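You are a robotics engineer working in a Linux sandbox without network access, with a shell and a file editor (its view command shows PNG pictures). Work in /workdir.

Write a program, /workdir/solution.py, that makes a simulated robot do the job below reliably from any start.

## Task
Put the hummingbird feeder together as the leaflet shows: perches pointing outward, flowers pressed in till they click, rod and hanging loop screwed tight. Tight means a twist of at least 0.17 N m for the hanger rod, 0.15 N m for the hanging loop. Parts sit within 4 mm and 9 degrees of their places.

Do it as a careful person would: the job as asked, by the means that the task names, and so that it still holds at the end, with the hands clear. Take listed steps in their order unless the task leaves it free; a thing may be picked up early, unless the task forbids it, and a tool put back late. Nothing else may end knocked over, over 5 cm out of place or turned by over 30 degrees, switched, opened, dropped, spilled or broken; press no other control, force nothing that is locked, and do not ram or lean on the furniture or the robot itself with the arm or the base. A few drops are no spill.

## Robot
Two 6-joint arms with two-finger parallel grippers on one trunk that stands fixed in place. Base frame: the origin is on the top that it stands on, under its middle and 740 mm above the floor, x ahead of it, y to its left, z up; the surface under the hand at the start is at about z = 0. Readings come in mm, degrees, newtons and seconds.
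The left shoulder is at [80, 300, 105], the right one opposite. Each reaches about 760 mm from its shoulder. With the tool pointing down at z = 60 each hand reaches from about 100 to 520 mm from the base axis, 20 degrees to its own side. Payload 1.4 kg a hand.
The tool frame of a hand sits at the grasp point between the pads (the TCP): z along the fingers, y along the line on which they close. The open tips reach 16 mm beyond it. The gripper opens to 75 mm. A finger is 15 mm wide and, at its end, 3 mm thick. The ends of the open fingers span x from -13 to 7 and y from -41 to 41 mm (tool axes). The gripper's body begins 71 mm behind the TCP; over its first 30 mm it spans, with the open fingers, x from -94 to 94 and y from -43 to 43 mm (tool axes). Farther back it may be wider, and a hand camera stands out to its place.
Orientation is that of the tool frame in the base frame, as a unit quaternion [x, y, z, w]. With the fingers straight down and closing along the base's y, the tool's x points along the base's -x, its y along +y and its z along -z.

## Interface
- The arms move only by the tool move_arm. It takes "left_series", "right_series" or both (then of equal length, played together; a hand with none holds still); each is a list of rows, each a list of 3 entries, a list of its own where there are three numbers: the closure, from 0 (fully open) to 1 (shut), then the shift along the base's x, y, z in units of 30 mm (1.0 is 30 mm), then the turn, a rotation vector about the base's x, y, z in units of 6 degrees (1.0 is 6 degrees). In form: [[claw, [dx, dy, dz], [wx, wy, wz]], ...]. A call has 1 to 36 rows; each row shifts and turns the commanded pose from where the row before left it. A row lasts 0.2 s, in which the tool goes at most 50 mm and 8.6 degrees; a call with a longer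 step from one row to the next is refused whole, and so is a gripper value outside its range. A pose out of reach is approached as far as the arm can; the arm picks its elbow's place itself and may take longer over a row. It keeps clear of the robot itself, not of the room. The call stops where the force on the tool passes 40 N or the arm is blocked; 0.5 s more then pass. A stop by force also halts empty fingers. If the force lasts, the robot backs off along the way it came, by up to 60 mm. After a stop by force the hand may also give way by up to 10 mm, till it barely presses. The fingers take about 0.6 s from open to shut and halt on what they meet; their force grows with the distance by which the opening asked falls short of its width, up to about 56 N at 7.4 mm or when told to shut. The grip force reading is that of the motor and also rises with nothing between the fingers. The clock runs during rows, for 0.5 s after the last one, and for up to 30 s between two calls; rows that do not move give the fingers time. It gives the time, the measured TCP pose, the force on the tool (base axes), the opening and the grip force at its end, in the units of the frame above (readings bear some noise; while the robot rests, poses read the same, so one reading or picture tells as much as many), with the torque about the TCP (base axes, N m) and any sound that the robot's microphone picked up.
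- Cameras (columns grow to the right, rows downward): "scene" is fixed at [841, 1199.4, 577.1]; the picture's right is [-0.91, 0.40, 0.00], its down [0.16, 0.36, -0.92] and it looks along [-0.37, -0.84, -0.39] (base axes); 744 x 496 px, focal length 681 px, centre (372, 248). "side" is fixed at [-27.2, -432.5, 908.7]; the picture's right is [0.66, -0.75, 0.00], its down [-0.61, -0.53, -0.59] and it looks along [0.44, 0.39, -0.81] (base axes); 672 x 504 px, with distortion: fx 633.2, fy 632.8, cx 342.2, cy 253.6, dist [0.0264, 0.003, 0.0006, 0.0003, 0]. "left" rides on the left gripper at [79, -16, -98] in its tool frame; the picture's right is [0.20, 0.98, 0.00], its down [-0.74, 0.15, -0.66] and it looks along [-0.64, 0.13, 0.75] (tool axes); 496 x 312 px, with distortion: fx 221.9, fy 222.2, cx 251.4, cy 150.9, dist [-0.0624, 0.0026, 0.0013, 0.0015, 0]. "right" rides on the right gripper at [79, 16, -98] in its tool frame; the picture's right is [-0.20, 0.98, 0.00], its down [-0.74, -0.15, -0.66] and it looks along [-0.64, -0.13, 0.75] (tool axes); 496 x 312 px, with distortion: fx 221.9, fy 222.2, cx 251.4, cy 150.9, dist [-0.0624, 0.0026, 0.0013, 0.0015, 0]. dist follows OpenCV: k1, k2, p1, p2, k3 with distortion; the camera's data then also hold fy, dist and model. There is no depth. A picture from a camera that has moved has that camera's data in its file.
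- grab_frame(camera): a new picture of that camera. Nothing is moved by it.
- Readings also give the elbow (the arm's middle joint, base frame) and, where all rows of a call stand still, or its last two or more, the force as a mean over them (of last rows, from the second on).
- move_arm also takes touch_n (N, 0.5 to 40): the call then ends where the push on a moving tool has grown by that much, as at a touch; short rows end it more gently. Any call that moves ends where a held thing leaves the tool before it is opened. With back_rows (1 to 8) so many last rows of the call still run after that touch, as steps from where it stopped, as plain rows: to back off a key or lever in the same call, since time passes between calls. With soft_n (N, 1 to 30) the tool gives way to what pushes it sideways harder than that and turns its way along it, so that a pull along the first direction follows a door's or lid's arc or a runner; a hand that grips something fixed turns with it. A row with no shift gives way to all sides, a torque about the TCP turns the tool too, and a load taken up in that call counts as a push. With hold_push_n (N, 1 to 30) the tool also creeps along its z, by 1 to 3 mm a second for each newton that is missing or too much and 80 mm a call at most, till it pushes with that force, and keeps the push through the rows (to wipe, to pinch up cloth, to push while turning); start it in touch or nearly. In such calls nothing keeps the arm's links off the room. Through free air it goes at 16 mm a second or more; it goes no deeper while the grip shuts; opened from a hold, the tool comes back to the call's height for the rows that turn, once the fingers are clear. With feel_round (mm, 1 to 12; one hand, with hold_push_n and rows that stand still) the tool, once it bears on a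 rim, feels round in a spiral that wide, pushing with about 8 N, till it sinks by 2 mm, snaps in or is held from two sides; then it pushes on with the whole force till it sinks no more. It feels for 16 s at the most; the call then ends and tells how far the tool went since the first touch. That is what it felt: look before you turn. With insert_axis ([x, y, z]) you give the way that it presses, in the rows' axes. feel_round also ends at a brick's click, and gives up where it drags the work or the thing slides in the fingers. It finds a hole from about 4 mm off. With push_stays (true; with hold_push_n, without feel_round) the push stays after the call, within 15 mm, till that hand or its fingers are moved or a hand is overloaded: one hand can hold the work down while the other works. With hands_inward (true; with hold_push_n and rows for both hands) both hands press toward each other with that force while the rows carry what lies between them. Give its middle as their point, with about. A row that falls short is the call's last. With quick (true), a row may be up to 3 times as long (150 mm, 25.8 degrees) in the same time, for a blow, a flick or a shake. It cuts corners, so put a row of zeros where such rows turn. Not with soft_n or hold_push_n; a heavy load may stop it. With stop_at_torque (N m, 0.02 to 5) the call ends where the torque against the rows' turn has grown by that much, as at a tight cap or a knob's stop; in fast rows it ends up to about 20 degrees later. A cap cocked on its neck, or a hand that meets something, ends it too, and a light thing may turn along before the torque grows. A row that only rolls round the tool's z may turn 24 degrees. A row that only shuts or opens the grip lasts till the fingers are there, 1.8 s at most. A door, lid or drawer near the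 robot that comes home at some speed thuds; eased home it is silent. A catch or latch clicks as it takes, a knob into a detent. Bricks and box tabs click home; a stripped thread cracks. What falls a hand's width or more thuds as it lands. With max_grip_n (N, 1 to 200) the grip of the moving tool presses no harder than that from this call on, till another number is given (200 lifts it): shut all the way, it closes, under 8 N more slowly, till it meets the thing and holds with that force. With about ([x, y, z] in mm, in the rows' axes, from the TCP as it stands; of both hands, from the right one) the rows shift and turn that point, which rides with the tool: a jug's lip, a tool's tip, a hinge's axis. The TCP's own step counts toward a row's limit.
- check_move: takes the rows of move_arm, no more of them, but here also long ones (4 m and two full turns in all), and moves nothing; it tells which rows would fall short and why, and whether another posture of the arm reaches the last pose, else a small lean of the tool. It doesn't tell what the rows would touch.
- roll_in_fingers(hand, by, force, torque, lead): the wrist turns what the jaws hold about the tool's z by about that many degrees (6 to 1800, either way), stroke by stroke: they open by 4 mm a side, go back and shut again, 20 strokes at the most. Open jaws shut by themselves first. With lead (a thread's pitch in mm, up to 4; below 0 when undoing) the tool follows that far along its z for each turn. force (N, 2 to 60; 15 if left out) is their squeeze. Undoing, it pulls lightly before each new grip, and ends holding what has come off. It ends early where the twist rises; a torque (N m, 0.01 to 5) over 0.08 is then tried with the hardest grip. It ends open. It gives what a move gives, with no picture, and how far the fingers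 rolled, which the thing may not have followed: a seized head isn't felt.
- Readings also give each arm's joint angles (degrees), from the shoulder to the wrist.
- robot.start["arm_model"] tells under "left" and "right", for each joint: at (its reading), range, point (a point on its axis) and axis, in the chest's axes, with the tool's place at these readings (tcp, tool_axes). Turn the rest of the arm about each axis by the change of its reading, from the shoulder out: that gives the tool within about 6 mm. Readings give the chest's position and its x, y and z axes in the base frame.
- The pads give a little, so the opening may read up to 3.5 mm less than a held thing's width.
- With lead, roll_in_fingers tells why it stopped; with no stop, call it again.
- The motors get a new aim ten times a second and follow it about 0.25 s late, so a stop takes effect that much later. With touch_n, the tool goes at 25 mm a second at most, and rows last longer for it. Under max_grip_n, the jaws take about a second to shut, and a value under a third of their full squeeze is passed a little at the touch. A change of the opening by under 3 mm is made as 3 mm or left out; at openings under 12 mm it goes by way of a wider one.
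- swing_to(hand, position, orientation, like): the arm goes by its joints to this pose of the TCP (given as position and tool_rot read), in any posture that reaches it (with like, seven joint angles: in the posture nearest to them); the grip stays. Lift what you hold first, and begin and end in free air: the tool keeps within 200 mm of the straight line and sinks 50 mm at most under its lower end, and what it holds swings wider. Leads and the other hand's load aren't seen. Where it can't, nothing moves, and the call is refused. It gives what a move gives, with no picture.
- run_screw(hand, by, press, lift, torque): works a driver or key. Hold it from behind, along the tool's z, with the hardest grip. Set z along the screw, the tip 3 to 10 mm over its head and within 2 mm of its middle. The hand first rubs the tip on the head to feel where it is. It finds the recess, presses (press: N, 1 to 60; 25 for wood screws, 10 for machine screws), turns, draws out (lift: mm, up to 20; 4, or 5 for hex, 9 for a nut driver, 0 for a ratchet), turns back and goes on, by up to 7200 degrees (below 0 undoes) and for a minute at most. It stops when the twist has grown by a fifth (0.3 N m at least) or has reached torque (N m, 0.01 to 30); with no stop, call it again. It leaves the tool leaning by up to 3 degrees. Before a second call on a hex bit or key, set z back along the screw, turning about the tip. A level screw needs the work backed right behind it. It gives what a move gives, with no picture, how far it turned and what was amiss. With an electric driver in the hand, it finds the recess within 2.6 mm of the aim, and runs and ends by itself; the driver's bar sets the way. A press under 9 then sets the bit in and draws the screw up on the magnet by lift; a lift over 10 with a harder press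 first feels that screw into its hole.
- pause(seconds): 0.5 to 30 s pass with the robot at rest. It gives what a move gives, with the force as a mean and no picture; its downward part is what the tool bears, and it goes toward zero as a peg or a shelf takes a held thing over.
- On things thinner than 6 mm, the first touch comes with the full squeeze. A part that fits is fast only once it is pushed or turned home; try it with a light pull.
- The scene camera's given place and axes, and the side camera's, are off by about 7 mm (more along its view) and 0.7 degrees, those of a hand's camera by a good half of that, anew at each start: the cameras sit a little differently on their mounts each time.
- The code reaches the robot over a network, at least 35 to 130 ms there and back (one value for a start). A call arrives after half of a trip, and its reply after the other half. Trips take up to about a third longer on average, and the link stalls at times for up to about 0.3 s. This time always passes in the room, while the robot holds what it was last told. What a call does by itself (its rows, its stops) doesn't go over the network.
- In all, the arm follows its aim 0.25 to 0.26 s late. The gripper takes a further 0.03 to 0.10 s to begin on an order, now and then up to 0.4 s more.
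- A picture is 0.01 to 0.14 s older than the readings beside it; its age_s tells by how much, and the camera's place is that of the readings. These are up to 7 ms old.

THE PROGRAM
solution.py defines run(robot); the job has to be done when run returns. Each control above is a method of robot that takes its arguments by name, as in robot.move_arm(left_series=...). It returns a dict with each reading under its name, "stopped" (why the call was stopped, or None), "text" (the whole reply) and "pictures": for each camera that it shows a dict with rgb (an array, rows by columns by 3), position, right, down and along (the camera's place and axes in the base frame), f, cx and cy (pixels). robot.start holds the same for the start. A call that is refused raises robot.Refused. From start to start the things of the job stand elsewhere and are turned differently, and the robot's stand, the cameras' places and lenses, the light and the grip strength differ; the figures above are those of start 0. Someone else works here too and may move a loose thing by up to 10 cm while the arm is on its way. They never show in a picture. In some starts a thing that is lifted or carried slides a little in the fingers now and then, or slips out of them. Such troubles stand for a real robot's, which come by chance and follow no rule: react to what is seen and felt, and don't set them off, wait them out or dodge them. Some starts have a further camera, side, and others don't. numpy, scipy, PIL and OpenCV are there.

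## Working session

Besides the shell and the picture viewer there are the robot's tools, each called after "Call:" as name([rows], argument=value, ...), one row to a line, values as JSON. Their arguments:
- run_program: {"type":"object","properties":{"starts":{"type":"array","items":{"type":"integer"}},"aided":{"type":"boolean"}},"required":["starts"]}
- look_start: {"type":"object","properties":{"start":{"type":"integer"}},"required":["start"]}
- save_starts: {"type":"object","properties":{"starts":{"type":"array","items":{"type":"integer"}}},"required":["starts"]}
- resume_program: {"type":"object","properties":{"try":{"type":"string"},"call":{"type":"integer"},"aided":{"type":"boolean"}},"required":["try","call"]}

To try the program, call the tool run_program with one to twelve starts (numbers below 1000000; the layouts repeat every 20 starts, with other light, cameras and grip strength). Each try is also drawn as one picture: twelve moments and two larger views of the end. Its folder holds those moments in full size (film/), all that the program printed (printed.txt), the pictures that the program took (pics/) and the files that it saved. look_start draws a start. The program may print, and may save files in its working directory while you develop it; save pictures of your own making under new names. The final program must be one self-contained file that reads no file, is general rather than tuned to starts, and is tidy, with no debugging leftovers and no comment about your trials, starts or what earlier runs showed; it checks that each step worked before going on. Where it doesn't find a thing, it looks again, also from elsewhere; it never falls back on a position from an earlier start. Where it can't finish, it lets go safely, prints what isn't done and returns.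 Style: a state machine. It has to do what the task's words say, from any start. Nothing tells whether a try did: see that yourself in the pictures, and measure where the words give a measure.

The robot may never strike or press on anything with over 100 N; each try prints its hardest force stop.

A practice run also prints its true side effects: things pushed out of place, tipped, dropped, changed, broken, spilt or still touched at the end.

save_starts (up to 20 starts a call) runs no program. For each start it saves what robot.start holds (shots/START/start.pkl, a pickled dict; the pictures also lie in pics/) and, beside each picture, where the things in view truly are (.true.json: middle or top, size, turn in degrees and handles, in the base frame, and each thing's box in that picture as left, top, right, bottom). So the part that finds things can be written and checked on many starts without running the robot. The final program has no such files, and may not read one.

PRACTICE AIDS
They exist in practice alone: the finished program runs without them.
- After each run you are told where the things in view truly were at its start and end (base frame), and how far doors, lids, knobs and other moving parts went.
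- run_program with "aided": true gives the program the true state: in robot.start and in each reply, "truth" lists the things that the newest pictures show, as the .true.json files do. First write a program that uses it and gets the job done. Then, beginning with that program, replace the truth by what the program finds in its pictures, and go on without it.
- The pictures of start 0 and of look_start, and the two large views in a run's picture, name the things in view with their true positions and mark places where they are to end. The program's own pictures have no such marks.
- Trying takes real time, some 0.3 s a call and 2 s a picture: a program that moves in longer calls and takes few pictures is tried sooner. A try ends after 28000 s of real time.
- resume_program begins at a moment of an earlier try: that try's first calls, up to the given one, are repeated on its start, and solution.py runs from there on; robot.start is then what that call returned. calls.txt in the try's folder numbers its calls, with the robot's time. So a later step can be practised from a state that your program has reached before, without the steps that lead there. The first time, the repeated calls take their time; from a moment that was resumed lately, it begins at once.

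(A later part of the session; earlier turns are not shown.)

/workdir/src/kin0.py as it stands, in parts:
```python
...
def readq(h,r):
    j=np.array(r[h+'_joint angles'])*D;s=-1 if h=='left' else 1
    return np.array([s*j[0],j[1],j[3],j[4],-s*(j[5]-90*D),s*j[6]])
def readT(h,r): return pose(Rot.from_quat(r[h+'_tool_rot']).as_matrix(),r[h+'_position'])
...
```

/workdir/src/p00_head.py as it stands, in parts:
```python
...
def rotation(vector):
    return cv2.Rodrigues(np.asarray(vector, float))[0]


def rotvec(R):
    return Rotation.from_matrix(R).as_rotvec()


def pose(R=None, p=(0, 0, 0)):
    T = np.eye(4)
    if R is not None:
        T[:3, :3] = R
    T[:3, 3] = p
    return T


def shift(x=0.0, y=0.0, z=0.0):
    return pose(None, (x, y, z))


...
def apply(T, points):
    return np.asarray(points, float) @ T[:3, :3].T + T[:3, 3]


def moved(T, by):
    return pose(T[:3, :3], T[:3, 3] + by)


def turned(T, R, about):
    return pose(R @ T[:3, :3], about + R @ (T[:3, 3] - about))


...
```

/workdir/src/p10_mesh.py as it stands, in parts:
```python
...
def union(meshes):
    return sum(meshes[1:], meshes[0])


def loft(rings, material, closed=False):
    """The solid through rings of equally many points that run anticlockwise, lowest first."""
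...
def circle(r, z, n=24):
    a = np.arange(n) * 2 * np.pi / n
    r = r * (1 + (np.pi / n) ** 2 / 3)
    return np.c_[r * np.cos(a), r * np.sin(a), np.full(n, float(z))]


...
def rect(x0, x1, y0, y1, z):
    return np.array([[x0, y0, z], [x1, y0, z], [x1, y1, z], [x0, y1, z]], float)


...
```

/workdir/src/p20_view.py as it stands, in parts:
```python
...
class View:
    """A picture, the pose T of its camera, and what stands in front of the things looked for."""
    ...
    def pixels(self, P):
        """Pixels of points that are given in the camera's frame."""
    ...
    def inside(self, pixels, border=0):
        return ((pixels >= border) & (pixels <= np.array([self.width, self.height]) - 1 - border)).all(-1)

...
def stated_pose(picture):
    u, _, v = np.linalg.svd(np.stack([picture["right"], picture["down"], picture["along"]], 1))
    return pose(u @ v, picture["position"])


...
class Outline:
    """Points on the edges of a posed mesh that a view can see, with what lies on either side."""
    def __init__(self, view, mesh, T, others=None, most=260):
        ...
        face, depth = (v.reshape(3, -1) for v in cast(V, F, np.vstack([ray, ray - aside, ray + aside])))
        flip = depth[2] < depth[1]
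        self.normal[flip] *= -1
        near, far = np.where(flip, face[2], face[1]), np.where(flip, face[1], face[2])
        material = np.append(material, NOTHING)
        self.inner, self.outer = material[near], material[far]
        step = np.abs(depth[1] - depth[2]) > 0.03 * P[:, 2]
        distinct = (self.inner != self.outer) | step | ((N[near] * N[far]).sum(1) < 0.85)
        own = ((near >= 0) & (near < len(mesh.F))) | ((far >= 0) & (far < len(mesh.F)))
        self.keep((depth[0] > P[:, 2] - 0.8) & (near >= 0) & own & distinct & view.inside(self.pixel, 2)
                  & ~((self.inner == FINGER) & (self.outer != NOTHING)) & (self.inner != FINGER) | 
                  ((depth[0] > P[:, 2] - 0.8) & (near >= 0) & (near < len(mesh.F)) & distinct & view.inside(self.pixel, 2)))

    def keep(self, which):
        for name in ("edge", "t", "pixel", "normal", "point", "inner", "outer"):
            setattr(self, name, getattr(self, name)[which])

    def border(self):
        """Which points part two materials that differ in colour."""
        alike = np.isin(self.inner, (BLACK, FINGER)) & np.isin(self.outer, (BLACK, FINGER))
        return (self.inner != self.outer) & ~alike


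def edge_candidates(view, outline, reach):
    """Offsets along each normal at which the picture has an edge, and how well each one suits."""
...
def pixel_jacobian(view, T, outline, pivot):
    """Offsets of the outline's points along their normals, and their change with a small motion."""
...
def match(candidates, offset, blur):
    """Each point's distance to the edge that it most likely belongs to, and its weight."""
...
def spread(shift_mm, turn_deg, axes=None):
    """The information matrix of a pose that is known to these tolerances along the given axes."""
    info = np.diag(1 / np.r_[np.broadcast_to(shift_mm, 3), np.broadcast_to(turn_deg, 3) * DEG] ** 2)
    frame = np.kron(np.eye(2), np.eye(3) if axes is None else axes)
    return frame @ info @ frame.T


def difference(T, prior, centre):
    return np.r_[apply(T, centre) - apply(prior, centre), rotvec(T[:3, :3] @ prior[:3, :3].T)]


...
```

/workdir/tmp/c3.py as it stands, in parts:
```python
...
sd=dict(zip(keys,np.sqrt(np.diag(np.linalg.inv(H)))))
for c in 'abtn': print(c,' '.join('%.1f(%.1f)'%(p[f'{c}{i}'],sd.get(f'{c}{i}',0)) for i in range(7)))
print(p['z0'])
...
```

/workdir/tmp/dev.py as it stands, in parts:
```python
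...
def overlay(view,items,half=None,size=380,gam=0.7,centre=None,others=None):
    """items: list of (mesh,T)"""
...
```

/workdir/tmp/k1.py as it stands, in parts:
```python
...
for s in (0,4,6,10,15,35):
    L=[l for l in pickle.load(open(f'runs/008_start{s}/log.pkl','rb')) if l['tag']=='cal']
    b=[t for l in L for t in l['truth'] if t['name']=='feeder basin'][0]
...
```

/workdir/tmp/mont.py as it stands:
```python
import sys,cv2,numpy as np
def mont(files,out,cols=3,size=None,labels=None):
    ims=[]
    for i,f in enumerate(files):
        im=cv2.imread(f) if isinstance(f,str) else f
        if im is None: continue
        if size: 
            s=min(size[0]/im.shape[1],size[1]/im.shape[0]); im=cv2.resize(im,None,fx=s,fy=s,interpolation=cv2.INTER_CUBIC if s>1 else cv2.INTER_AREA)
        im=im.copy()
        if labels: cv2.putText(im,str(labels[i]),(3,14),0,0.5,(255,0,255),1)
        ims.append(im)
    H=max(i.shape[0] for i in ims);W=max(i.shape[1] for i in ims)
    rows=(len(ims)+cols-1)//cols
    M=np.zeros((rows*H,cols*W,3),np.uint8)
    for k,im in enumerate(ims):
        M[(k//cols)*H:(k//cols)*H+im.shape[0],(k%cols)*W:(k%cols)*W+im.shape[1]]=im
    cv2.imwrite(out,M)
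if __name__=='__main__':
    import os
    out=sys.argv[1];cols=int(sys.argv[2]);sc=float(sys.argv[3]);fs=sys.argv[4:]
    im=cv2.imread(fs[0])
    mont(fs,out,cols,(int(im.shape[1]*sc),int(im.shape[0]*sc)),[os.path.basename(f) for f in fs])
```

```bash
cd /workdir
python3 - <<'EOF'
import pickle,sys,cv2,numpy as np
sys.path.insert(0,'/workdir/tmp')
from mont import mont
L=pickle.load(open('/workdir/runs/007_start0/log.pkl','rb'))
p=L[0]['pic'];print({k:v for k,v in p.items() if k!='rgb'});print({k:v for k,v in L[0]['r'].items() if 'left' in k})
print([(l['tag'],l['cam']) for l in L])
mont([(255*(l['pic']['rgb'][:,:,::-1]/255.)**.6).astype(np.uint8) for l in L[:9]],'/workdir/tmp/a.png',3,(620,390))
EOF
```

```text
{'position': array([ 285.4, -247.2,  268.6]), 'right': array([-0.8995,  0.4033,  0.1679]), 'down': array([ 0.1587, -0.0566,  0.9857]), 'along': array([ 0.4071,  0.9133, -0.013 ]), 'f': 221.9, 'cx': 251.4, 'cy': 150.9, 'fy': 222.2, 'dist': array([-0.0624,  0.0026,  0.0013,  0.0015,  0.    ]), 'model': 'radial', 'age_s': 0.044}
{'left_position': [371.5, -18.0, 182.0], 'left_tool_rot': [-0.409, 0.895, -0.162, 0.074], 'left_wrist_force': [-2.1, 2.9, -2.2], 'left_mean force': [-2.67, 2.2, -2.57], 'left_ft_torque': [0.01, -0.02, -0.03], 'left_grip_width': 75.0, 'left_grasp_force': 0.1, 'left_joint angles': [39.8, 20.7, 0.0, 70.4, 68.3, 89.7, 89.0], 'left_elbow': [146.9, 227.0, 352.1], "left joints allow a turn about the tool's z of": [210.0, -20.0]}
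[('grip', 'right'), ('grip', 'right'), ('grip', 'right'), ('grip', 'right'), ('grip', 'right'), ('grip', 'right'), ('grip', 'right'), ('grip', 'right'), ('grip', 'right'), ('grip', 'right'), ('grip', 'right'), ('grip', 'right'), ('grip', 'right'), ('grip', 'right'), ('grip', 'right'), ('grip', 'right')]
```

View /workdir/tmp/a.png

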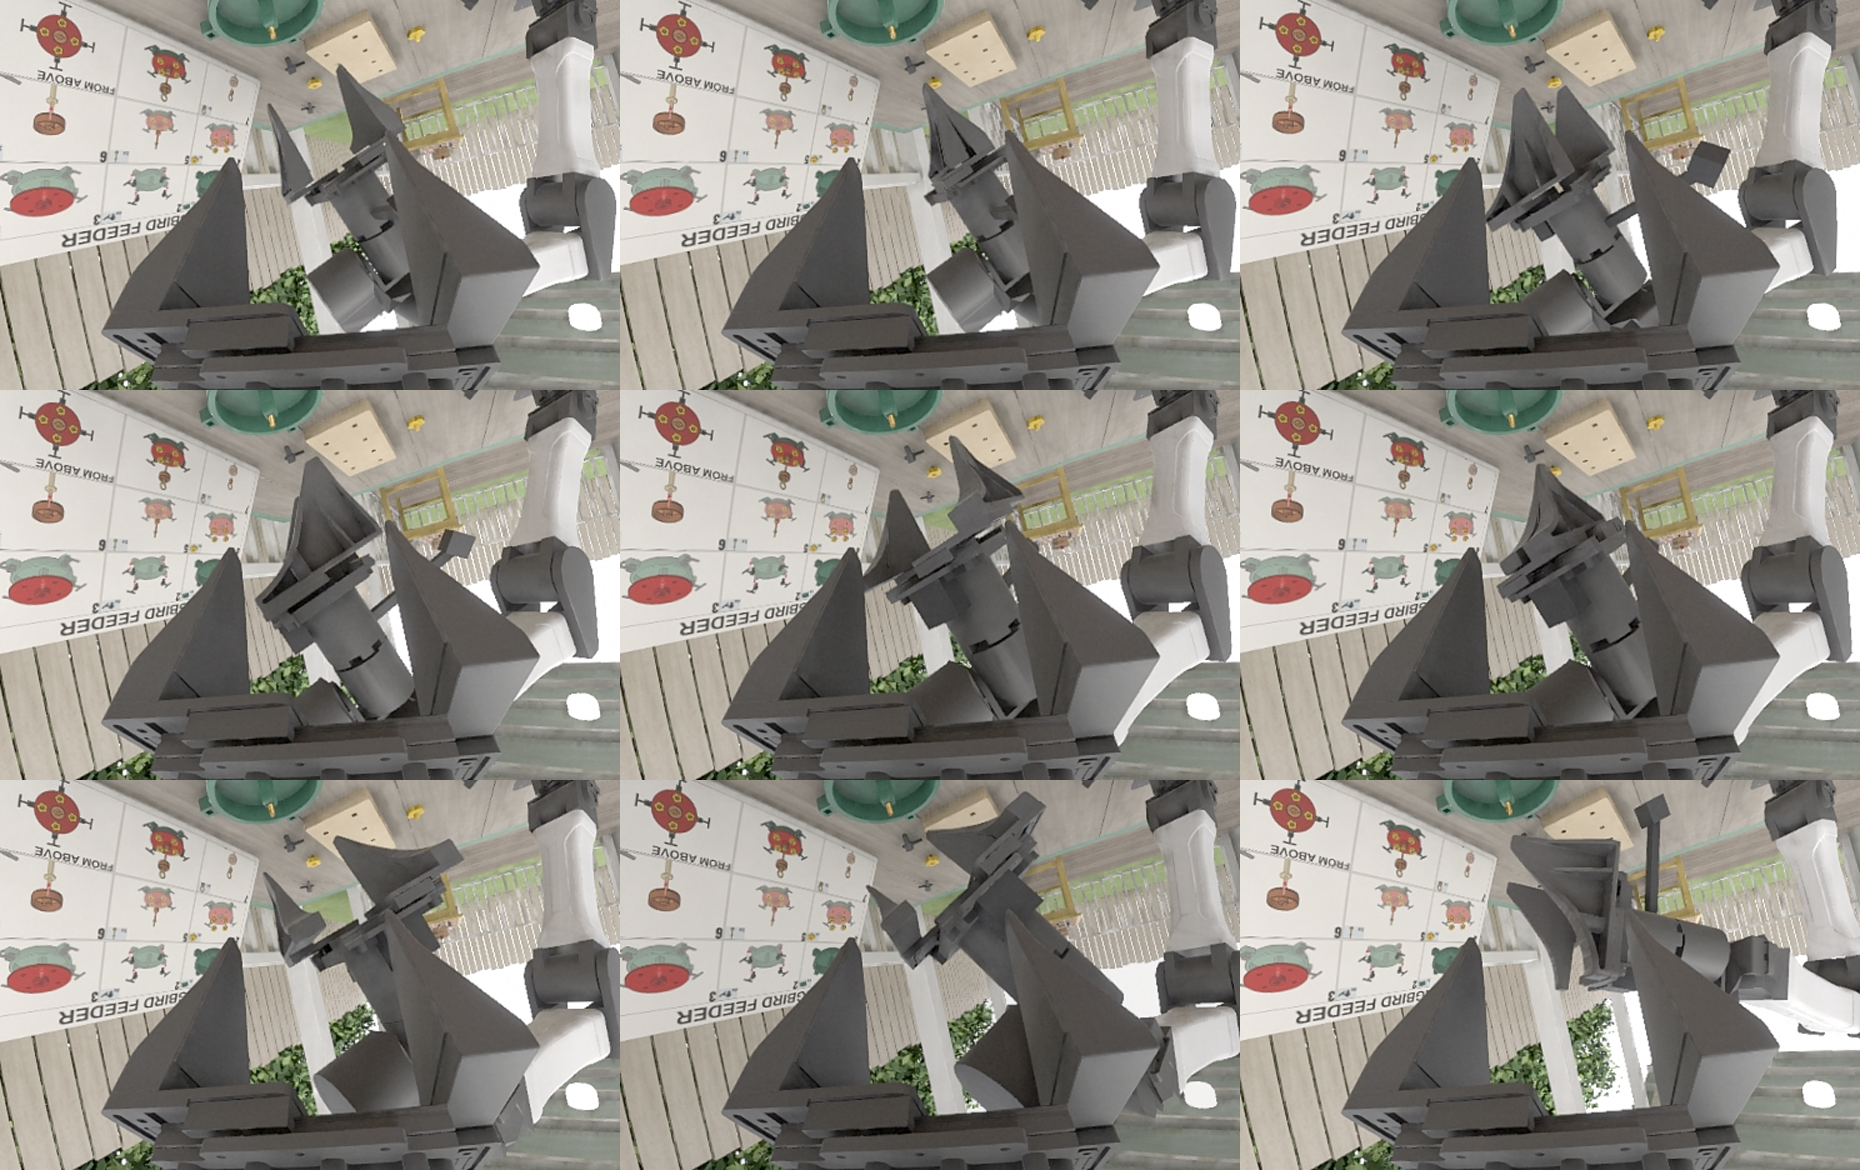

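```bash
cd /workdir; cat > src/p30_body.py <<'EOF'
# ---------------------------------------------------------------- the arms' geometry
SIDES = {"left": 1, "right": -1}
LOWEST = np.array([-148, -88, 2, -88, -88, -118]) * DEG
HIGHEST = np.array([148, 118, 175, 88, 88, 118]) * DEG
WRIST_TO_TCP = np.array([44.0, 0.0, 166.2])
FOREARM, FOREARM_BEND = np.hypot(60, 245), np.arctan2(60, 245)
WIDEST = 75.0

# A finger in slices along the tool's z: z, back edge, front edge, inner face, outer face.
FINGER_SLICES = np.array([[-52, -80, 7.5, 4.0, 22.5], [-35, -48, 7.5, 2.0, 15.7], [-20, -33, 7.5, 1.0, 9.0],
                          [-5, -19.5, 7.5, 0.0, 5.3], [8, -8.5, 7.3, 0.0, 3.1], [14, -3.0, 6.0, 0.0, 2.2]])


def spins(axis, angles):
    """A stack of rotations about one axis of the frame."""
    i, j = (axis + 1) % 3, (axis + 2) % 3
    T = np.tile(np.eye(4), (len(angles), 1, 1))
    T[:, i, i] = T[:, j, j] = np.cos(angles)
    T[:, j, i] = np.sin(angles)
    T[:, i, j] = -T[:, j, i]
    return T


def link_frames(side, Q):
    """Frames of the upper arm, forearm, wrist, wrist's end and tool for rows of joint angles."""
    a, b, c, d, e, f = np.atleast_2d(Q).T
    upper = shift(60, 300 * side) @ spins(2, a) @ shift(20, 0, 105) @ spins(1, b)
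    fore = upper @ shift(z=264) @ spins(1, c)
    wrist = fore @ shift(-60, 0, 245) @ spins(1, d)
    end = wrist @ shift(z=74) @ spins(0, -e)
    return upper, fore, wrist, end, end @ spins(2, f) @ shift(*WRIST_TO_TCP)


def forward(side, q):
    return link_frames(side, q)[-1][0]


def inverse(side, T):
    """Joint angles for a tool pose or a stack of them; NaN where the arm is too short."""
    R = T[..., :3, :3]
    W = T[..., :3, 3] - R @ WRIST_TO_TCP - (60, 300 * side, 0)
    a = np.arctan2(W[..., 1], W[..., 0])
    ahead = np.cos(a)[..., None] * R[..., 0, :] + np.sin(a)[..., None] * R[..., 1, :]
    across = np.cos(a)[..., None] * R[..., 1, :] - np.sin(a)[..., None] * R[..., 0, :]
    pitch = np.arctan2(ahead[..., 2], R[..., 2, 2]) % (2 * np.pi)
    r = np.hypot(W[..., 0], W[..., 1]) - 20 - 74 * np.sin(pitch)
    z = W[..., 2] - 105 - 74 * np.cos(pitch)
    cosine = (r * r + z * z - 264 ** 2 - FOREARM ** 2) / (2 * 264 * FOREARM)
    bend = np.arccos(np.where(np.abs(cosine) < 1, cosine, np.nan))
    b = np.arctan2(r, z) - np.arctan2(FOREARM * np.sin(bend), 264 + FOREARM * np.cos(bend))
    c = bend + FOREARM_BEND
    return np.stack([a, b, c, pitch - b - c, np.arcsin(np.clip(across[..., 2], -1, 1)),
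                     np.arctan2(across[..., 0], across[..., 1])], -1)


def room_in_joints(Q):
    """Degrees left to the nearest joint limit or to the stretched elbow."""
    room = np.minimum(np.minimum(Q - LOWEST, HIGHEST - Q).min(-1), Q[..., 2] - FOREARM_BEND - 15 * DEG) / DEG
    return np.where(np.isnan(room), -99.0, room)


def jacobian(side, q):
    """Shift (mm) and turn of the tool for a radian of each joint."""
    T = link_frames(side, q + 1e-5 * np.vstack([np.zeros(6), np.eye(6)]))[-1]
    turn = T[1:, :3, :3] @ T[0, :3, :3].T
    return np.c_[T[1:, :3, 3] - T[0, :3, 3], turn[:, 2, 1], turn[:, 0, 2], turn[:, 1, 0]].T / 1e-5


def finger_mesh(width, material=FINGER):
    return union([loft([rect(back, front, *sorted((s * (width / 2 + inner), s * (width / 2 + outer))), z)
                        for z, back, front, inner, outer in FINGER_SLICES], material) for s in (1, -1)])


def string_of_balls(start, end, radius, count):
    return np.c_[np.linspace(start, end, count), np.full(count, float(radius))]


def finger_balls():
    """Balls (x, y, z, radius) that fill the finger on the +y side of shut jaws."""
    balls = []
    for z in (12.9, 10, 6, 1.5, -4, -10, -17, -25, -34, -44, -54):
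        back, front, inner, outer = (np.interp(z, FINGER_SLICES[:, 0], FINGER_SLICES[:, k]) for k in range(1, 5))
        r, y = (outer - inner) / 2, (outer + inner) / 2
        balls.append(string_of_balls((back + r, y, z), (front - r, y, z), r, int((front - back) / (2.5 + 1.3 * r)) + 1))
    return np.vstack(balls)


FINGER_BALLS = finger_balls()
LINK_BALLS = [string_of_balls((0, 0, 30), (0, 0, 264), 45, 5),
              np.vstack([string_of_balls((-60, 0, 30), (-60, 0, 190), 38, 4), [[-60, 0, 245, 45]]]),
              np.array([[-50, 0, 74, 42], [0, 0, 45, 36]], float),
              np.array([[0, 0, 0, 38], [0, 0, 40, 36]], float)]


def hand_balls(side, width):
    """Balls that fill the fingers, the gripper's body and its camera, in the tool's frame."""
    finger = FINGER_BALLS + (0, width / 2, 0, 0)
    rail = [(x, y, -72, 14) for x in (-78, -55, -32, -5) for y in (-34, -12, 12, 34)]
    rest = [(-44, 0, -98, 36), (-75, 0, -95, 20), (10, -6 * side, -102, 8), (30, -9 * side, -102, 8),
            (50, -12 * side, -102, 8), (84, -17 * side, -104, 21)]
    return np.vstack([finger, finger * (1, -1, 1, 1), rail, rest])


def carry(frames, balls):
    """Balls in each of a stack of frames."""
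    centres = balls[:, :3] @ frames[:, :3, :3].transpose(0, 2, 1) + frames[:, None, :3, 3]
    return np.concatenate([centres, np.broadcast_to(balls[:, 3:], centres.shape[:2] + (1,))], -1)


def body_balls(side, Q, tool_balls):
    return np.concatenate([carry(F, balls) for F, balls in zip(link_frames(side, Q), LINK_BALLS + [tool_balls])], 1)


def stated_mount(side):
    return stated_pose({"right": (0.202 * side, 0.979, 0), "down": (-0.739, 0.153 * side, -0.657),
                        "along": (-0.643, 0.132 * side, 0.754), "position": (79, -16 * side, -98)})


EOF
cat > tmp/b1.py <<'EOF'
from dev import *
sys.path.insert(0,'src');import kin0
q=np.array([.3,.2,1.2,.4,.3,.5]);print(np.abs(forward(1,q)-kin0.fk('left',q)).max(),inverse(1,forward(1,q)))
for h,s in SIDES.items():
    X=[]
    for st in range(20):
        d=pickle.load(open(f'shots/{st}/start.pkl','rb'));X.append(inv(kin0.readT(h,d))@stated_pose(d['pictures'][h]))
    for st in (0,4,6):
        for l in pickle.load(open(f'runs/008_start{st}/log.pkl','rb')):
            if l['h']==h: X.append(inv(kin0.readT(h,l['r']))@stated_pose(l['pic']))
    X=np.array(X);np.set_printoptions(precision=4);print(X.mean(0),X.std(0)[:3,3],gap(X.mean(0),stated_mount(s)))
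L=pickle.load(open('runs/007_start0/log.pkl','rb'));ims=[]
for i in (0,2,3,4,7,8,10,12,14):
    l=L[i];v=View(l['pic']);q=kin0.readq('left',l['r'])+np.array([-.45,-.67,.3,-.14,1.37,-2.69])*DEG
    qr=kin0.readq('right',l['r'])+np.array([-.43,-1.17,-.85,2.75,-.22,3.69])*DEG
    v.T=forward(-1,qr)@stated_mount(-1)@shift(4.6,2.6,.6)
    B=body_balls(1,q,hand_balls(1,l['r']['left_grip_width']))[0]
    im=cv2.resize((255*(l['pic']['rgb'][:,:,::-1]/255.)**.6).astype(np.uint8),None,fx=2,fy=2,interpolation=cv2.INTER_CUBIC)
    P=apply(inv(v.T),B[:,:3]);px=v.pixels(P)*2;mask=np.zeros(im.shape[:2],np.uint8)
    for p,z,r in zip(px,P[:,2],B[:,3]): cv2.circle(mask,(int(p[0]),int(p[1])),max(1,int(2*222*r/z)),255,-1)
    cv2.drawContours(im,cv2.findContours(mask,cv2.RETR_LIST,1)[0],-1,(255,0,255),1)
    ims.append(im[40:560,330:980])
mont(ims,'tmp/a.png',3)
EOF
python3 tmp/b1.py
```

```text
1.6653345369377348e-16 [0.3 0.2 1.2 0.4 0.3 0.5]
[[  0.2025  -0.7387  -0.6429  78.6476]
 [  0.9793   0.153    0.1326 -16.1033]
 [  0.0004  -0.6564   0.7544 -98.6343]
 [  0.       0.       0.       1.    ]] [0.521  0.4724 0.2884] (0.732964986380754, 0.11669936376226359)
[[ -0.2033  -0.7385  -0.6428  78.6734]
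 [  0.9791  -0.1534  -0.1335  16.3525]
 [ -0.      -0.6566   0.7543 -99.0207]
 [  0.       0.       0.       1.    ]] [0.5263 0.5648 0.3101] (1.1281943881457468, 0.1288940783503032)
```

View /workdir/tmp/a.png

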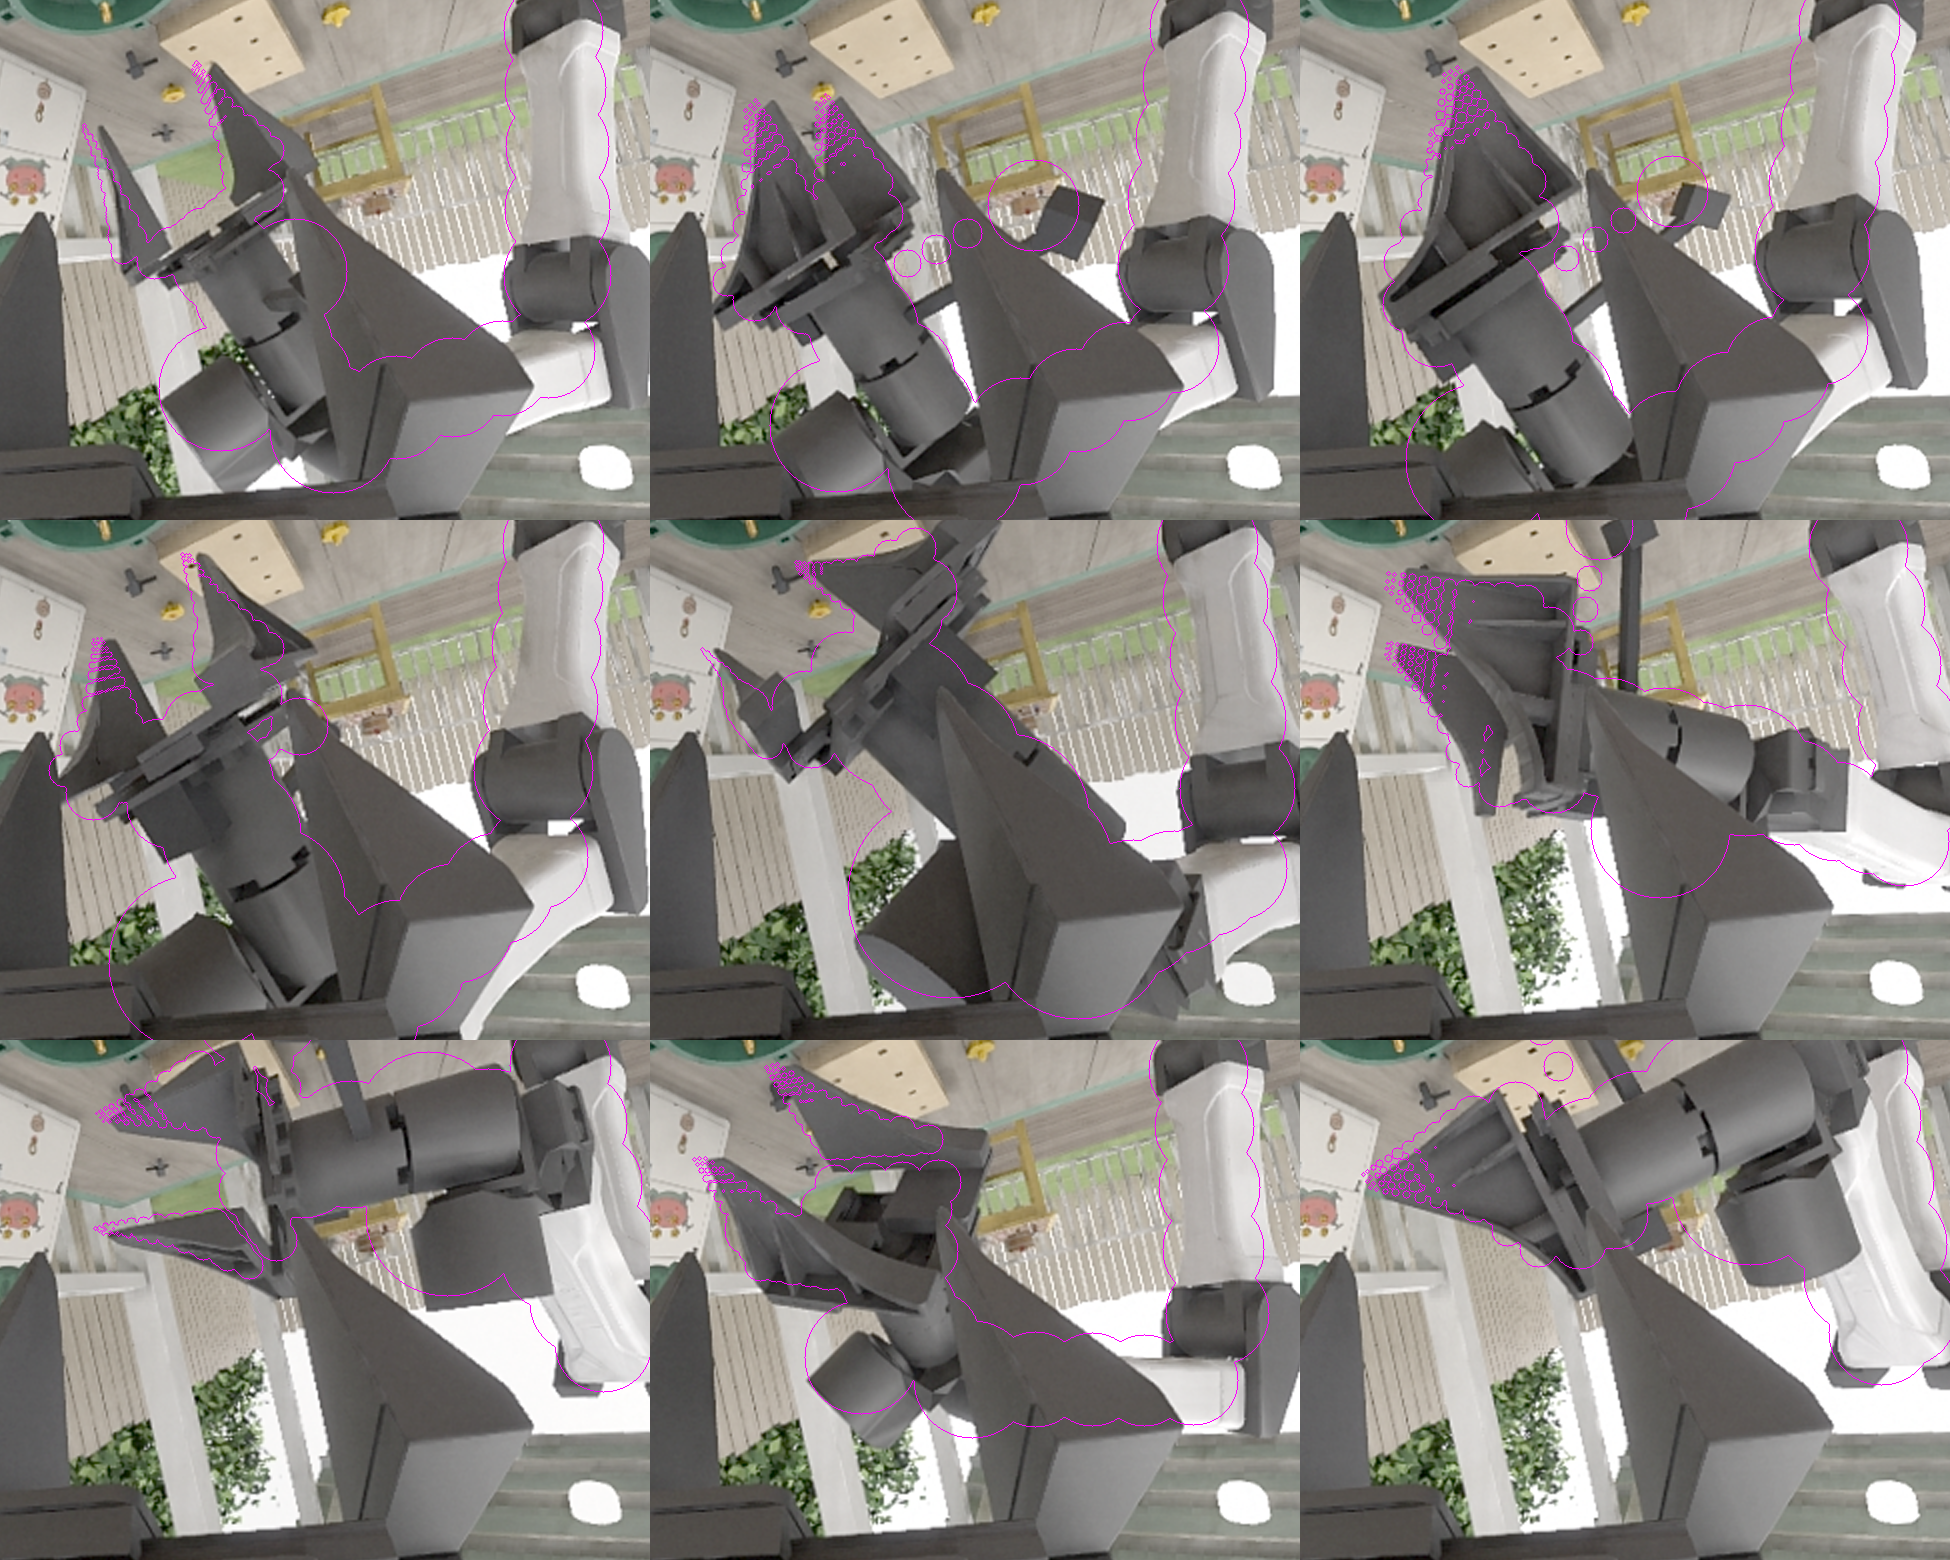

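```bash
cd /workdir; sed -i 's/(10, -6 \* side, -102, 8), (30, -9 \* side, -102, 8),/(5, -6 * side, -110, 8), (25, -9 * side, -110, 8),/; s/(50, -12 \* side, -102, 8), (84, -17 \* side, -104, 21)/(45, -12 * side, -110, 8), (62, -14 * side, -110, 8), (88, -18 * side, -108, 21)/' src/p30_body.py
cat > tmp/b2.py <<'EOF'
from dev import *
sys.path.insert(0,'src');import kin0
np.set_printoptions(precision=3)
for h,s in SIDES.items():
    X=[]
    for st in range(20):
        d=pickle.load(open(f'shots/{st}/start.pkl','rb'));X.append(inv(kin0.readT(h,d))@stated_pose(d['pictures'][h]))
    X=np.array(X);print(X.mean(0)[:3],X.std(0)[:3,3]);X0=X.mean(0)
    for st in (0,4,6):
        X=[];Y=[]
        for l in pickle.load(open(f'runs/008_start{st}/log.pkl','rb')):
            if l['h']==h: 
                X.append(inv(kin0.readT(h,l['r']))@stated_pose(l['pic']));Y.append(np.r_[inverse(s,stated_pose(l['pic'])@inv(X0))-kin0.readq(h,l['r']),inverse(s,kin0.readT(h,l['r']))-kin0.readq(h,l['r'])]/DEG)
        X=np.array(X);print(X.mean(0)[:3,3],X.std(0)[:3,3],np.mean(Y,0),np.std(Y,0))
EOF
python3 tmp/b2.py
```

```text
[[  0.202  -0.739  -0.643  78.507]
 [  0.979   0.153   0.132 -16.001]
 [  0.001  -0.656   0.755 -98.585]] [0.715 0.579 0.249]
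[ 78.615 -15.912 -98.613] [0.502 0.385 0.243] [ 0.068 -0.054  0.072 -0.05  -0.058  0.073 -0.012  0.022 -0.009  0.003  0.034 -0.027] [0.059 0.149 0.197 0.111 0.069 0.055 0.053 0.046 0.071 0.08  0.072 0.054]
[ 78.701 -16.131 -98.859] [0.374 0.451 0.25 ] [-0.016 -0.097  0.088 -0.012 -0.002 -0.008  0.002  0.018  0.011 -0.017  0.008 -0.015] [0.063 0.12  0.166 0.069 0.061 0.039 0.054 0.052 0.096 0.077 0.076 0.057]
[ 78.74  -16.35  -98.471] [0.449 0.348 0.256] [-0.094 -0.016  0.055 -0.008  0.003 -0.125 -0.007 -0.021  0.063 -0.036  0.001 -0.   ] [0.076 0.07  0.094 0.057 0.047 0.087 0.04  0.069 0.088 0.094 0.054 0.067]
[[ -0.203  -0.739  -0.643  78.79 ]
 [  0.979  -0.153  -0.133  16.457]
 [ -0.     -0.657   0.754 -99.119]] [0.581 0.686 0.217]
[ 78.489  16.367 -98.93 ] [0.599 0.593 0.251] [ 0.078  0.065 -0.105  0.003 -0.097  0.137  0.006 -0.007  0.019 -0.03  -0.017  0.013] [0.119 0.126 0.146 0.128 0.084 0.139 0.048 0.065 0.102 0.091 0.058 0.087]
[ 78.727  16.297 -99.25 ] [0.42  0.548 0.214] [ 0.019 -0.049  0.016 -0.006 -0.044  0.07   0.021  0.002  0.004 -0.022 -0.032  0.021] [0.128 0.113 0.158 0.067 0.076 0.093 0.048 0.05  0.069 0.062 0.05  0.06 ]
[ 78.711  16.31  -98.804] [0.445 0.413 0.322] [-0.063  0.017  0.056  0.003  0.033 -0.023  0.003  0.006  0.001  0.004 -0.001  0.003] [0.049 0.115 0.159 0.042 0.031 0.062 0.047 0.063 0.084 0.077 0.06  0.079]
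```

```bash
cd /workdir; cat > tmp/k4.py <<'EOF'
from dev import *
sys.path.insert(0,'src');import kin0
from scipy.optimize import least_squares
OUT=pickle.load(open('tmp/k1.pkl','rb'))
cen=np.array([0,0,34.])
def se3(x): return pose(rotation(x[3:]*DEG),x[:3])
def lever(s,q):
    U,F,W,E,T=link_frames(s,q+1e-4*np.vstack([np.zeros(6),np.eye(6)]))
    z=.9*(T@[-35,0,-100,1])[:,2]+1.2*W[:,2,3]+1.5*F[:,2,3]
    return (z[0]-z[1:])/1e-4*9.81e-3
tot={}
for s,(T0,rows) in OUT.items():
  for h in ('left','right'):
    sd=SIDES[h]
    R=[r for r in rows if r['h']==h and r['score']>.62 and r['seen']>250]
    X0=stated_mount(sd);X0[:3,3]=(78.7,-16.2*sd,-98.8)
    Ls=[np.linalg.cholesky(np.linalg.inv(np.linalg.inv(r['info'])+np.linalg.inv(spread(.3,.15)))).T for r in R]
    for src in ('joint','tool','cam','mean'):
        Qc=np.array([inverse(sd,r['C']@inv(X0)) for r in R]);Qt=np.array([inverse(sd,r['T']) for r in R])
        Q={'joint':np.array([r['q'] for r in R]),'tool':Qt,'cam':Qc,'mean':(Qc+Qt)/2}[src]
        G=np.array([lever(sd,q) for q in Q]);DIR=np.tanh((np.array([r['qc'] for r in R])-Q)/(.1*DEG))
        def res(x,mode,raw=False):
            B=pose(rz(x[2]*DEG)@T0[:3,:3],T0[:3,3]+[x[0],x[1],0])
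            dq=x[9:15]*DEG+(0 if mode==0 else (x[15:21]*G+x[21:27]*DIR)*DEG)
            C=link_frames(sd,Q+dq)[-1]@X0@se3(x[3:9])
            d=np.array([difference(r['C']@inv(c)@B,r['B'],cen) for r,c in zip(R,C)])
            if raw: return d*np.r_[1,1,1,[1/DEG]*3]
            return np.r_[np.einsum('nij,nj->ni',Ls,d).ravel(),x[:3]/.3,x[3:6]/4,x[6:9]/.4,x[9:15]/3,x[15:21]/np.array([1,.3,.3,1,1,2]),x[21:]/.3]
        for mode in (0,1):
            o=least_squares(res,np.zeros(27),args=(mode,),loss='soft_l1',f_scale=2,ftol=1e-3)
            tot.setdefault((src,mode),[]).append(np.r_[o.cost,np.median(np.abs(res(o.x,mode,True)),0)*1.48,o.x[15:]])
for k,v in tot.items(): print(k,np.mean(v,0)[:7]);print('     ',np.mean(v,0)[7:],np.std(v,0)[7:]) if k[1] else 0
EOF
time python3 tmp/k4.py
```

```text
('joint', 0) [220.11   0.77   0.8    0.74   0.29   0.36   0.19]
('joint', 1) [167.18   0.57   0.64   0.57   0.28   0.35   0.16]
      [ 0.    0.04  0.06  0.32  0.35 -0.18 -0.1  -0.06 -0.02 -0.01 -0.03 -0.06] [0.   0.04 0.15 0.2  0.36 1.04 0.05 0.03 0.03 0.02 0.05 0.03]
('tool', 0) [210.89   0.76   0.76   0.75   0.29   0.36   0.2 ]
('tool', 1) [153.76   0.46   0.6    0.54   0.28   0.35   0.15]
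      [ 0.    0.04  0.07  0.36  0.37 -0.09 -0.11 -0.05 -0.01 -0.01 -0.03 -0.05] [0.   0.04 0.14 0.23 0.43 1.19 0.05 0.02 0.02 0.02 0.06 0.04]
('cam', 0) [213.95   0.77   0.75   0.73   0.27   0.39   0.2 ]
('cam', 1) [160.74   0.51   0.61   0.51   0.25   0.39   0.15]
      [-0.    0.04  0.06  0.45  0.5  -0.2  -0.09 -0.05 -0.01 -0.01 -0.02 -0.06] [0.   0.04 0.1  0.23 0.39 1.05 0.05 0.02 0.02 0.02 0.05 0.04]
('mean', 0) [209.92   0.76   0.75   0.74   0.28   0.37   0.2 ]
('mean', 1) [154.44   0.46   0.6    0.5    0.26   0.37   0.15]
      [-0.    0.04  0.06  0.41  0.43 -0.14 -0.1  -0.05 -0.01 -0.01 -0.03 -0.06] [0.   0.04 0.12 0.23 0.41 1.14 0.05 0.02 0.02 0.02 0.05 0.03]
real	0m37.964s
user	0m38.110s
sys	0m0.032s
```

```bash
cd /workdir; python3 - <<'EOF'
import re
s=open('src/p30_body.py').read()
s=s.replace('"position": (79, -16 * side, -98)','"position": (78.7, -16.2 * side, -98.8)')
open('src/p30_body.py','w').write(s)
s=open('src/p20_view.py').read()
a=s.index('        own = ((near >= 0)');b=s.index('    def keep(self, which)')
s=s[:a]+'''        own = ((near >= 0) & (near < len(mesh.F))) | ((far >= 0) & (far < len(mesh.F)) & (self.inner != FINGER))
        self.keep((depth[0] > P[:, 2] - 0.8) & (near >= 0) & own & distinct & view.inside(self.pixel, 2))

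'''+s[b:]
open('src/p20_view.py','w').write(s)
EOF
cat > tmp/k5.py <<'EOF'
from dev import *
sys.path.insert(0,'src');import kin0
from scipy.optimize import least_squares
OUT=pickle.load(open('tmp/k1.pkl','rb'))
cen=np.array([0,0,34.])
def se3(x): return pose(rotation(x[3:]*DEG),x[:3])
def lever(s,q):
    U,F,W,E,T=link_frames(s,q+1e-4*np.vstack([np.zeros(6),np.eye(6)]))
    z=.9*(T@[-35,0,-100,1])[:,2]+1.2*W[:,2,3]+1.5*F[:,2,3]
    return (z[0]-z[1:])/1e-4*9.81e-3
ZS=[16,13,8,-3,-18,-33,-48]
FP={}
for i,(a,b,t,n) in enumerate(zip([-2,-6,-11,-20,-33,-48,-72],[5,6.5,7,7,7,7,7],[2,2.6,3.5,5.3,9,15.7,21.7],[0,0,0,0,1,2,4])): FP.update({f'a{i}':a,f'b{i}':b,f't{i}':t,f'n{i}':n})
FP['z0']=16
def fingers(p,w):
    zs=[p['z0']]+ZS[1:]
    f=lambda s:loft([rect(p[f'a{i}'],p[f'b{i}'],*sorted((s*(w/2+p[f'n{i}']),s*(w/2+p[f't{i}']))),zs[i]) for i in range(6,-1,-1)],BLACK)
    return f(1)+f(-1)
ARMS=[]
for s,(T0,rows) in OUT.items():
  L=pickle.load(open(f'runs/008_start{s}/log.pkl','rb'))
  for h in ('left','right'):
    sd=SIDES[h];R=[r for r in rows if r['h']==h and r['score']>.62 and r['seen']>250];X0=stated_mount(sd)
    Ls=[np.linalg.cholesky(np.linalg.inv(np.linalg.inv(r['info'])+np.linalg.inv(spread(.4,.25)))).T for r in R]
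    Q=np.array([inverse(sd,r['T']) for r in R]);G=np.array([lever(sd,q) for q in Q]);DIR=np.tanh((np.array([r['qc'] for r in R])-Q)/(.1*DEG))
    Q=Q+(G*[0,.04,.06,.35,.35,0]+DIR*[-.1,-.05,-.01,-.01,-.03,-.05])*DEG
    def res(x):
        B=pose(rz(x[2]*DEG)@T0[:3,:3],T0[:3,3]+[x[0],x[1],0])
        C=link_frames(sd,Q+x[9:15]*DEG)[-1]@se3(np.r_[x[3:6],0,0,0])@X0@se3(np.r_[0,0,0,x[6:9]])
        d=np.array([difference(r['C']@inv(c)@B,r['B'],cen) for r,c in zip(R,C)])
        return np.r_[np.einsum('nij,nj->ni',Ls,d).ravel(),x[:3]/.3,x[3:6]/4,x[6:9]/.35,x[9:15]/3]
    o=least_squares(res,np.zeros(15),loss='soft_l1',f_scale=2,ftol=1e-3);x=o.x
    X=se3(np.r_[x[3:6],0,0,0])@X0@se3(np.r_[0,0,0,x[6:9]])
    print(s,h,x[3:],np.sqrt(np.diag(np.linalg.inv(o.jac.T@o.jac)))[3:9])
    pics=[l for l in L if l['h']==h and l['tag']=='fing']+[l for l in L if l['h']==h and l['tag']=='cal'][::11]
    ARMS.append((sd,X,[(l['pic'],l['r'][h+'_grip_width']) for l in pics]))
print([w for _,w in ARMS[0][2]])
p=dict(FP);keys=[k for k in p if k not in('n0','n1','n2','n3')];Ts=[np.eye(4) for a in ARMS];I=spread((.7,1,.5),(.3,.3,.4))
V=[[(View(pic,X),w) for pic,w in pics] for sd,X,pics in ARMS]
for it in range(12):
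    n=len(keys);H=np.eye(n)/4;g=np.array([FP[k]-p[k] for k in keys])/4;M={};blur=max(0.8,4*.7**it);rs=[]
    for i,vs in enumerate(V):
        A=I.copy();ga=-I@difference(Ts[i],np.eye(4),np.zeros(3));B=np.zeros((6,n));Hp=np.zeros((n,n));gp=np.zeros(n);T=Ts[i]
        for v,w_ in vs:
            w_=round(w_,1)
            if w_ not in M: m=fingers(p,w_);M[w_]=m,[(fingers({**p,k:p[k]+.01},w_).V-m.V)/.01 for k in keys]
            m,dV=M[w_];o=Outline(v,m,T,None,400);o.keep(o.border()&(o.point[:,2]>-45))
            off,J=pixel_jacobian(v,T,o,T[:3,3]);miss,w=match(edge_candidates(v,o,8 if it<5 else 4),off,blur);rs.append(np.sqrt((w*miss**2).sum()/w.sum()))
            Jp=np.stack([(((d[o.edge[:,0]]*(1-o.t)+d[o.edge[:,1]]*o.t)@T[:3,:3].T)*J[:,:3]).sum(1) for d in dV],1)
            w=w*min(o.spacing/4,1)/(.7*blur)**2*.3
            A+=J.T@(J*w[:,None]);ga+=J.T@(w*miss);B+=J.T@(Jp*w[:,None]);Hp+=Jp.T@(Jp*w[:,None]);gp+=Jp.T@(w*miss)
        Ai=np.linalg.inv(A);H+=Hp-B.T@Ai@B;g+=gp-B.T@Ai@ga;V[i]=vs;ARMS[i]=ARMS[i][:3]+(Ai,B,ga)
    st=np.linalg.solve(H,g)
    for k,d in zip(keys,st):p[k]+=d
    for i,a in enumerate(ARMS):
        d=a[3]@(a[5]-a[4]@st);Ts[i]=moved(turned(Ts[i],rotation(d[3:]),Ts[i][:3,3]),d[:3])
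sd=dict(zip(keys,np.sqrt(np.diag(np.linalg.inv(H)))))
for c in 'abtn': print(c,' '.join('%.1f(%.1f)'%(p[f'{c}{i}'],sd.get(f'{c}{i}',0)) for i in range(7)))
print(p['z0'],np.mean(rs))
for T in Ts: print(T[:3,3],rotvec(T[:3,:3])/DEG)
mont([overlay(V[i][k][0],[(fingers(p,V[i][k][1]),Ts[i])],size=470,gam=.55,half=110,centre=np.array([250,190.])) for i in (0,3,5,8) for k in (1,2)],'tmp/a.png',4)
EOF
time python3 tmp/k5.py
```

```text
0 left [ 0.54  3.06 -0.83  0.03 -0.04 -0.14 -0.37 -0.34 -0.4  -0.15  1.35 -2.66] [0.31 0.8  0.3  0.06 0.23 0.27]
0 right [-3.21  3.48 -2.1   0.01 -0.23 -0.22 -0.46 -0.27 -0.31  0.99 -0.18  3.69] [0.39 0.83 0.31 0.06 0.24 0.28]
4 left [ 2.03  3.03 -0.18 -0.1   0.22  0.07 -0.22 -0.12 -0.54  0.45  1.25 -3.18] [0.3  0.82 0.34 0.06 0.24 0.27]
4 right [-3.69 -2.36  3.43  0.56  0.09  0.16  0.66 -0.3  -0.81 -4.98 -1.55  2.55] [0.36 0.77 0.44 0.07 0.23 0.27]
6 left [ 3.19 -2.25 -1.74 -0.28 -0.17 -0.13  0.13 -0.06  0.15 -1.1  -1.59 -1.14] [0.35 0.83 0.44 0.07 0.24 0.27]
6 right [-0.06 -0.51 -2.87 -0.24 -0.19 -0.11 -0.36 -0.39  0.05 -0.1   0.66  2.  ] [0.37 0.81 0.48 0.08 0.24 0.27]
10 left [ 5.49  3.04 -0.67  0.12 -0.11 -0.15  0.43 -0.09 -0.16  3.6   0.2   1.22] [0.32 0.83 0.35 0.06 0.23 0.27]
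10 right [-2.09 -3.32  0.59  0.02 -0.05  0.01 -0.93 -0.11 -0.27 -0.39  2.32 -0.38] [0.39 0.79 0.41 0.07 0.23 0.26]
15 left [ 0.34 -4.24 -2.45 -0.15  0.04  0.12  1.02  0.22 -0.4   1.5  -0.95  0.28] [0.35 0.8  0.35 0.07 0.23 0.27]
15 right [-1.65  2.21  2.5   0.1   0.1   0.05  1.13 -0.   -0.46  1.9  -3.72  1.04] [0.37 0.79 0.37 0.07 0.23 0.26]
35 left [-0.78  0.37 -0.4   0.03  0.26  0.23  1.04  0.17 -0.4   1.53 -0.96  0.36] [0.33 0.84 0.32 0.07 0.25 0.28]
35 right [-6.13 -2.01  7.1   0.3  -0.15 -0.09  1.11  0.07 -0.51  1.8  -3.78  0.93] [0.41 0.77 0.43 0.08 0.23 0.27]
[75.0, 41.0, 15.0, 75.0, 75.0]
a -2.4(1.3) -4.9(0.5) -9.7(0.3) -18.8(0.3) -33.5(0.4) -46.2(0.4) -62.4(0.8)
b 4.5(1.1) 6.7(0.2) 6.3(0.3) 6.2(0.2) 7.0(0.2) 6.6(0.2) 6.7(0.3)
t 2.0(2.0) 2.5(0.1) 4.0(0.2) 5.6(0.1) 8.7(0.1) 15.7(0.1) 21.8(0.2)
n 0.0(0.0) 0.0(0.0) 0.0(0.0) 0.0(0.0) 1.2(0.1) 2.0(0.0) 3.2(0.1)
13.692374208718448 0.25503095853306507
[0.18 0.26 0.21] [ 0.02 -0.05  0.42]
[0.29 0.67 0.7 ] [ 0.13 -0.    0.25]
[-0.19 -0.07  0.43] [ 0.06 -0.03  0.21]
[ 0.26  0.61 -0.25] [ 0.14 -0.16 -0.  ]
[ 0.16 -0.54 -0.23] [ 0.08 -0.01  0.12]
[0.09 0.99 0.7 ] [ 0.26 -0.04  0.06]
[ 0.31 -0.06  1.37] [ 0.09 -0.02  0.16]
[-0.01  1.09 -0.82] [ 0.21 -0.02  0.35]
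[-0.26 -0.55  0.35] [-0.01  0.01 -0.16]
[0.39 0.38 0.73] [ 0.17 -0.08 -0.32]
[ 0.05 -0.5   1.  ] [ 0.02  0.05 -0.07]
[0.11 0.27 0.34] [ 0.13 -0.11 -0.19]
real	0m6.524s
user	0m6.185s
sys	0m0.460s
```

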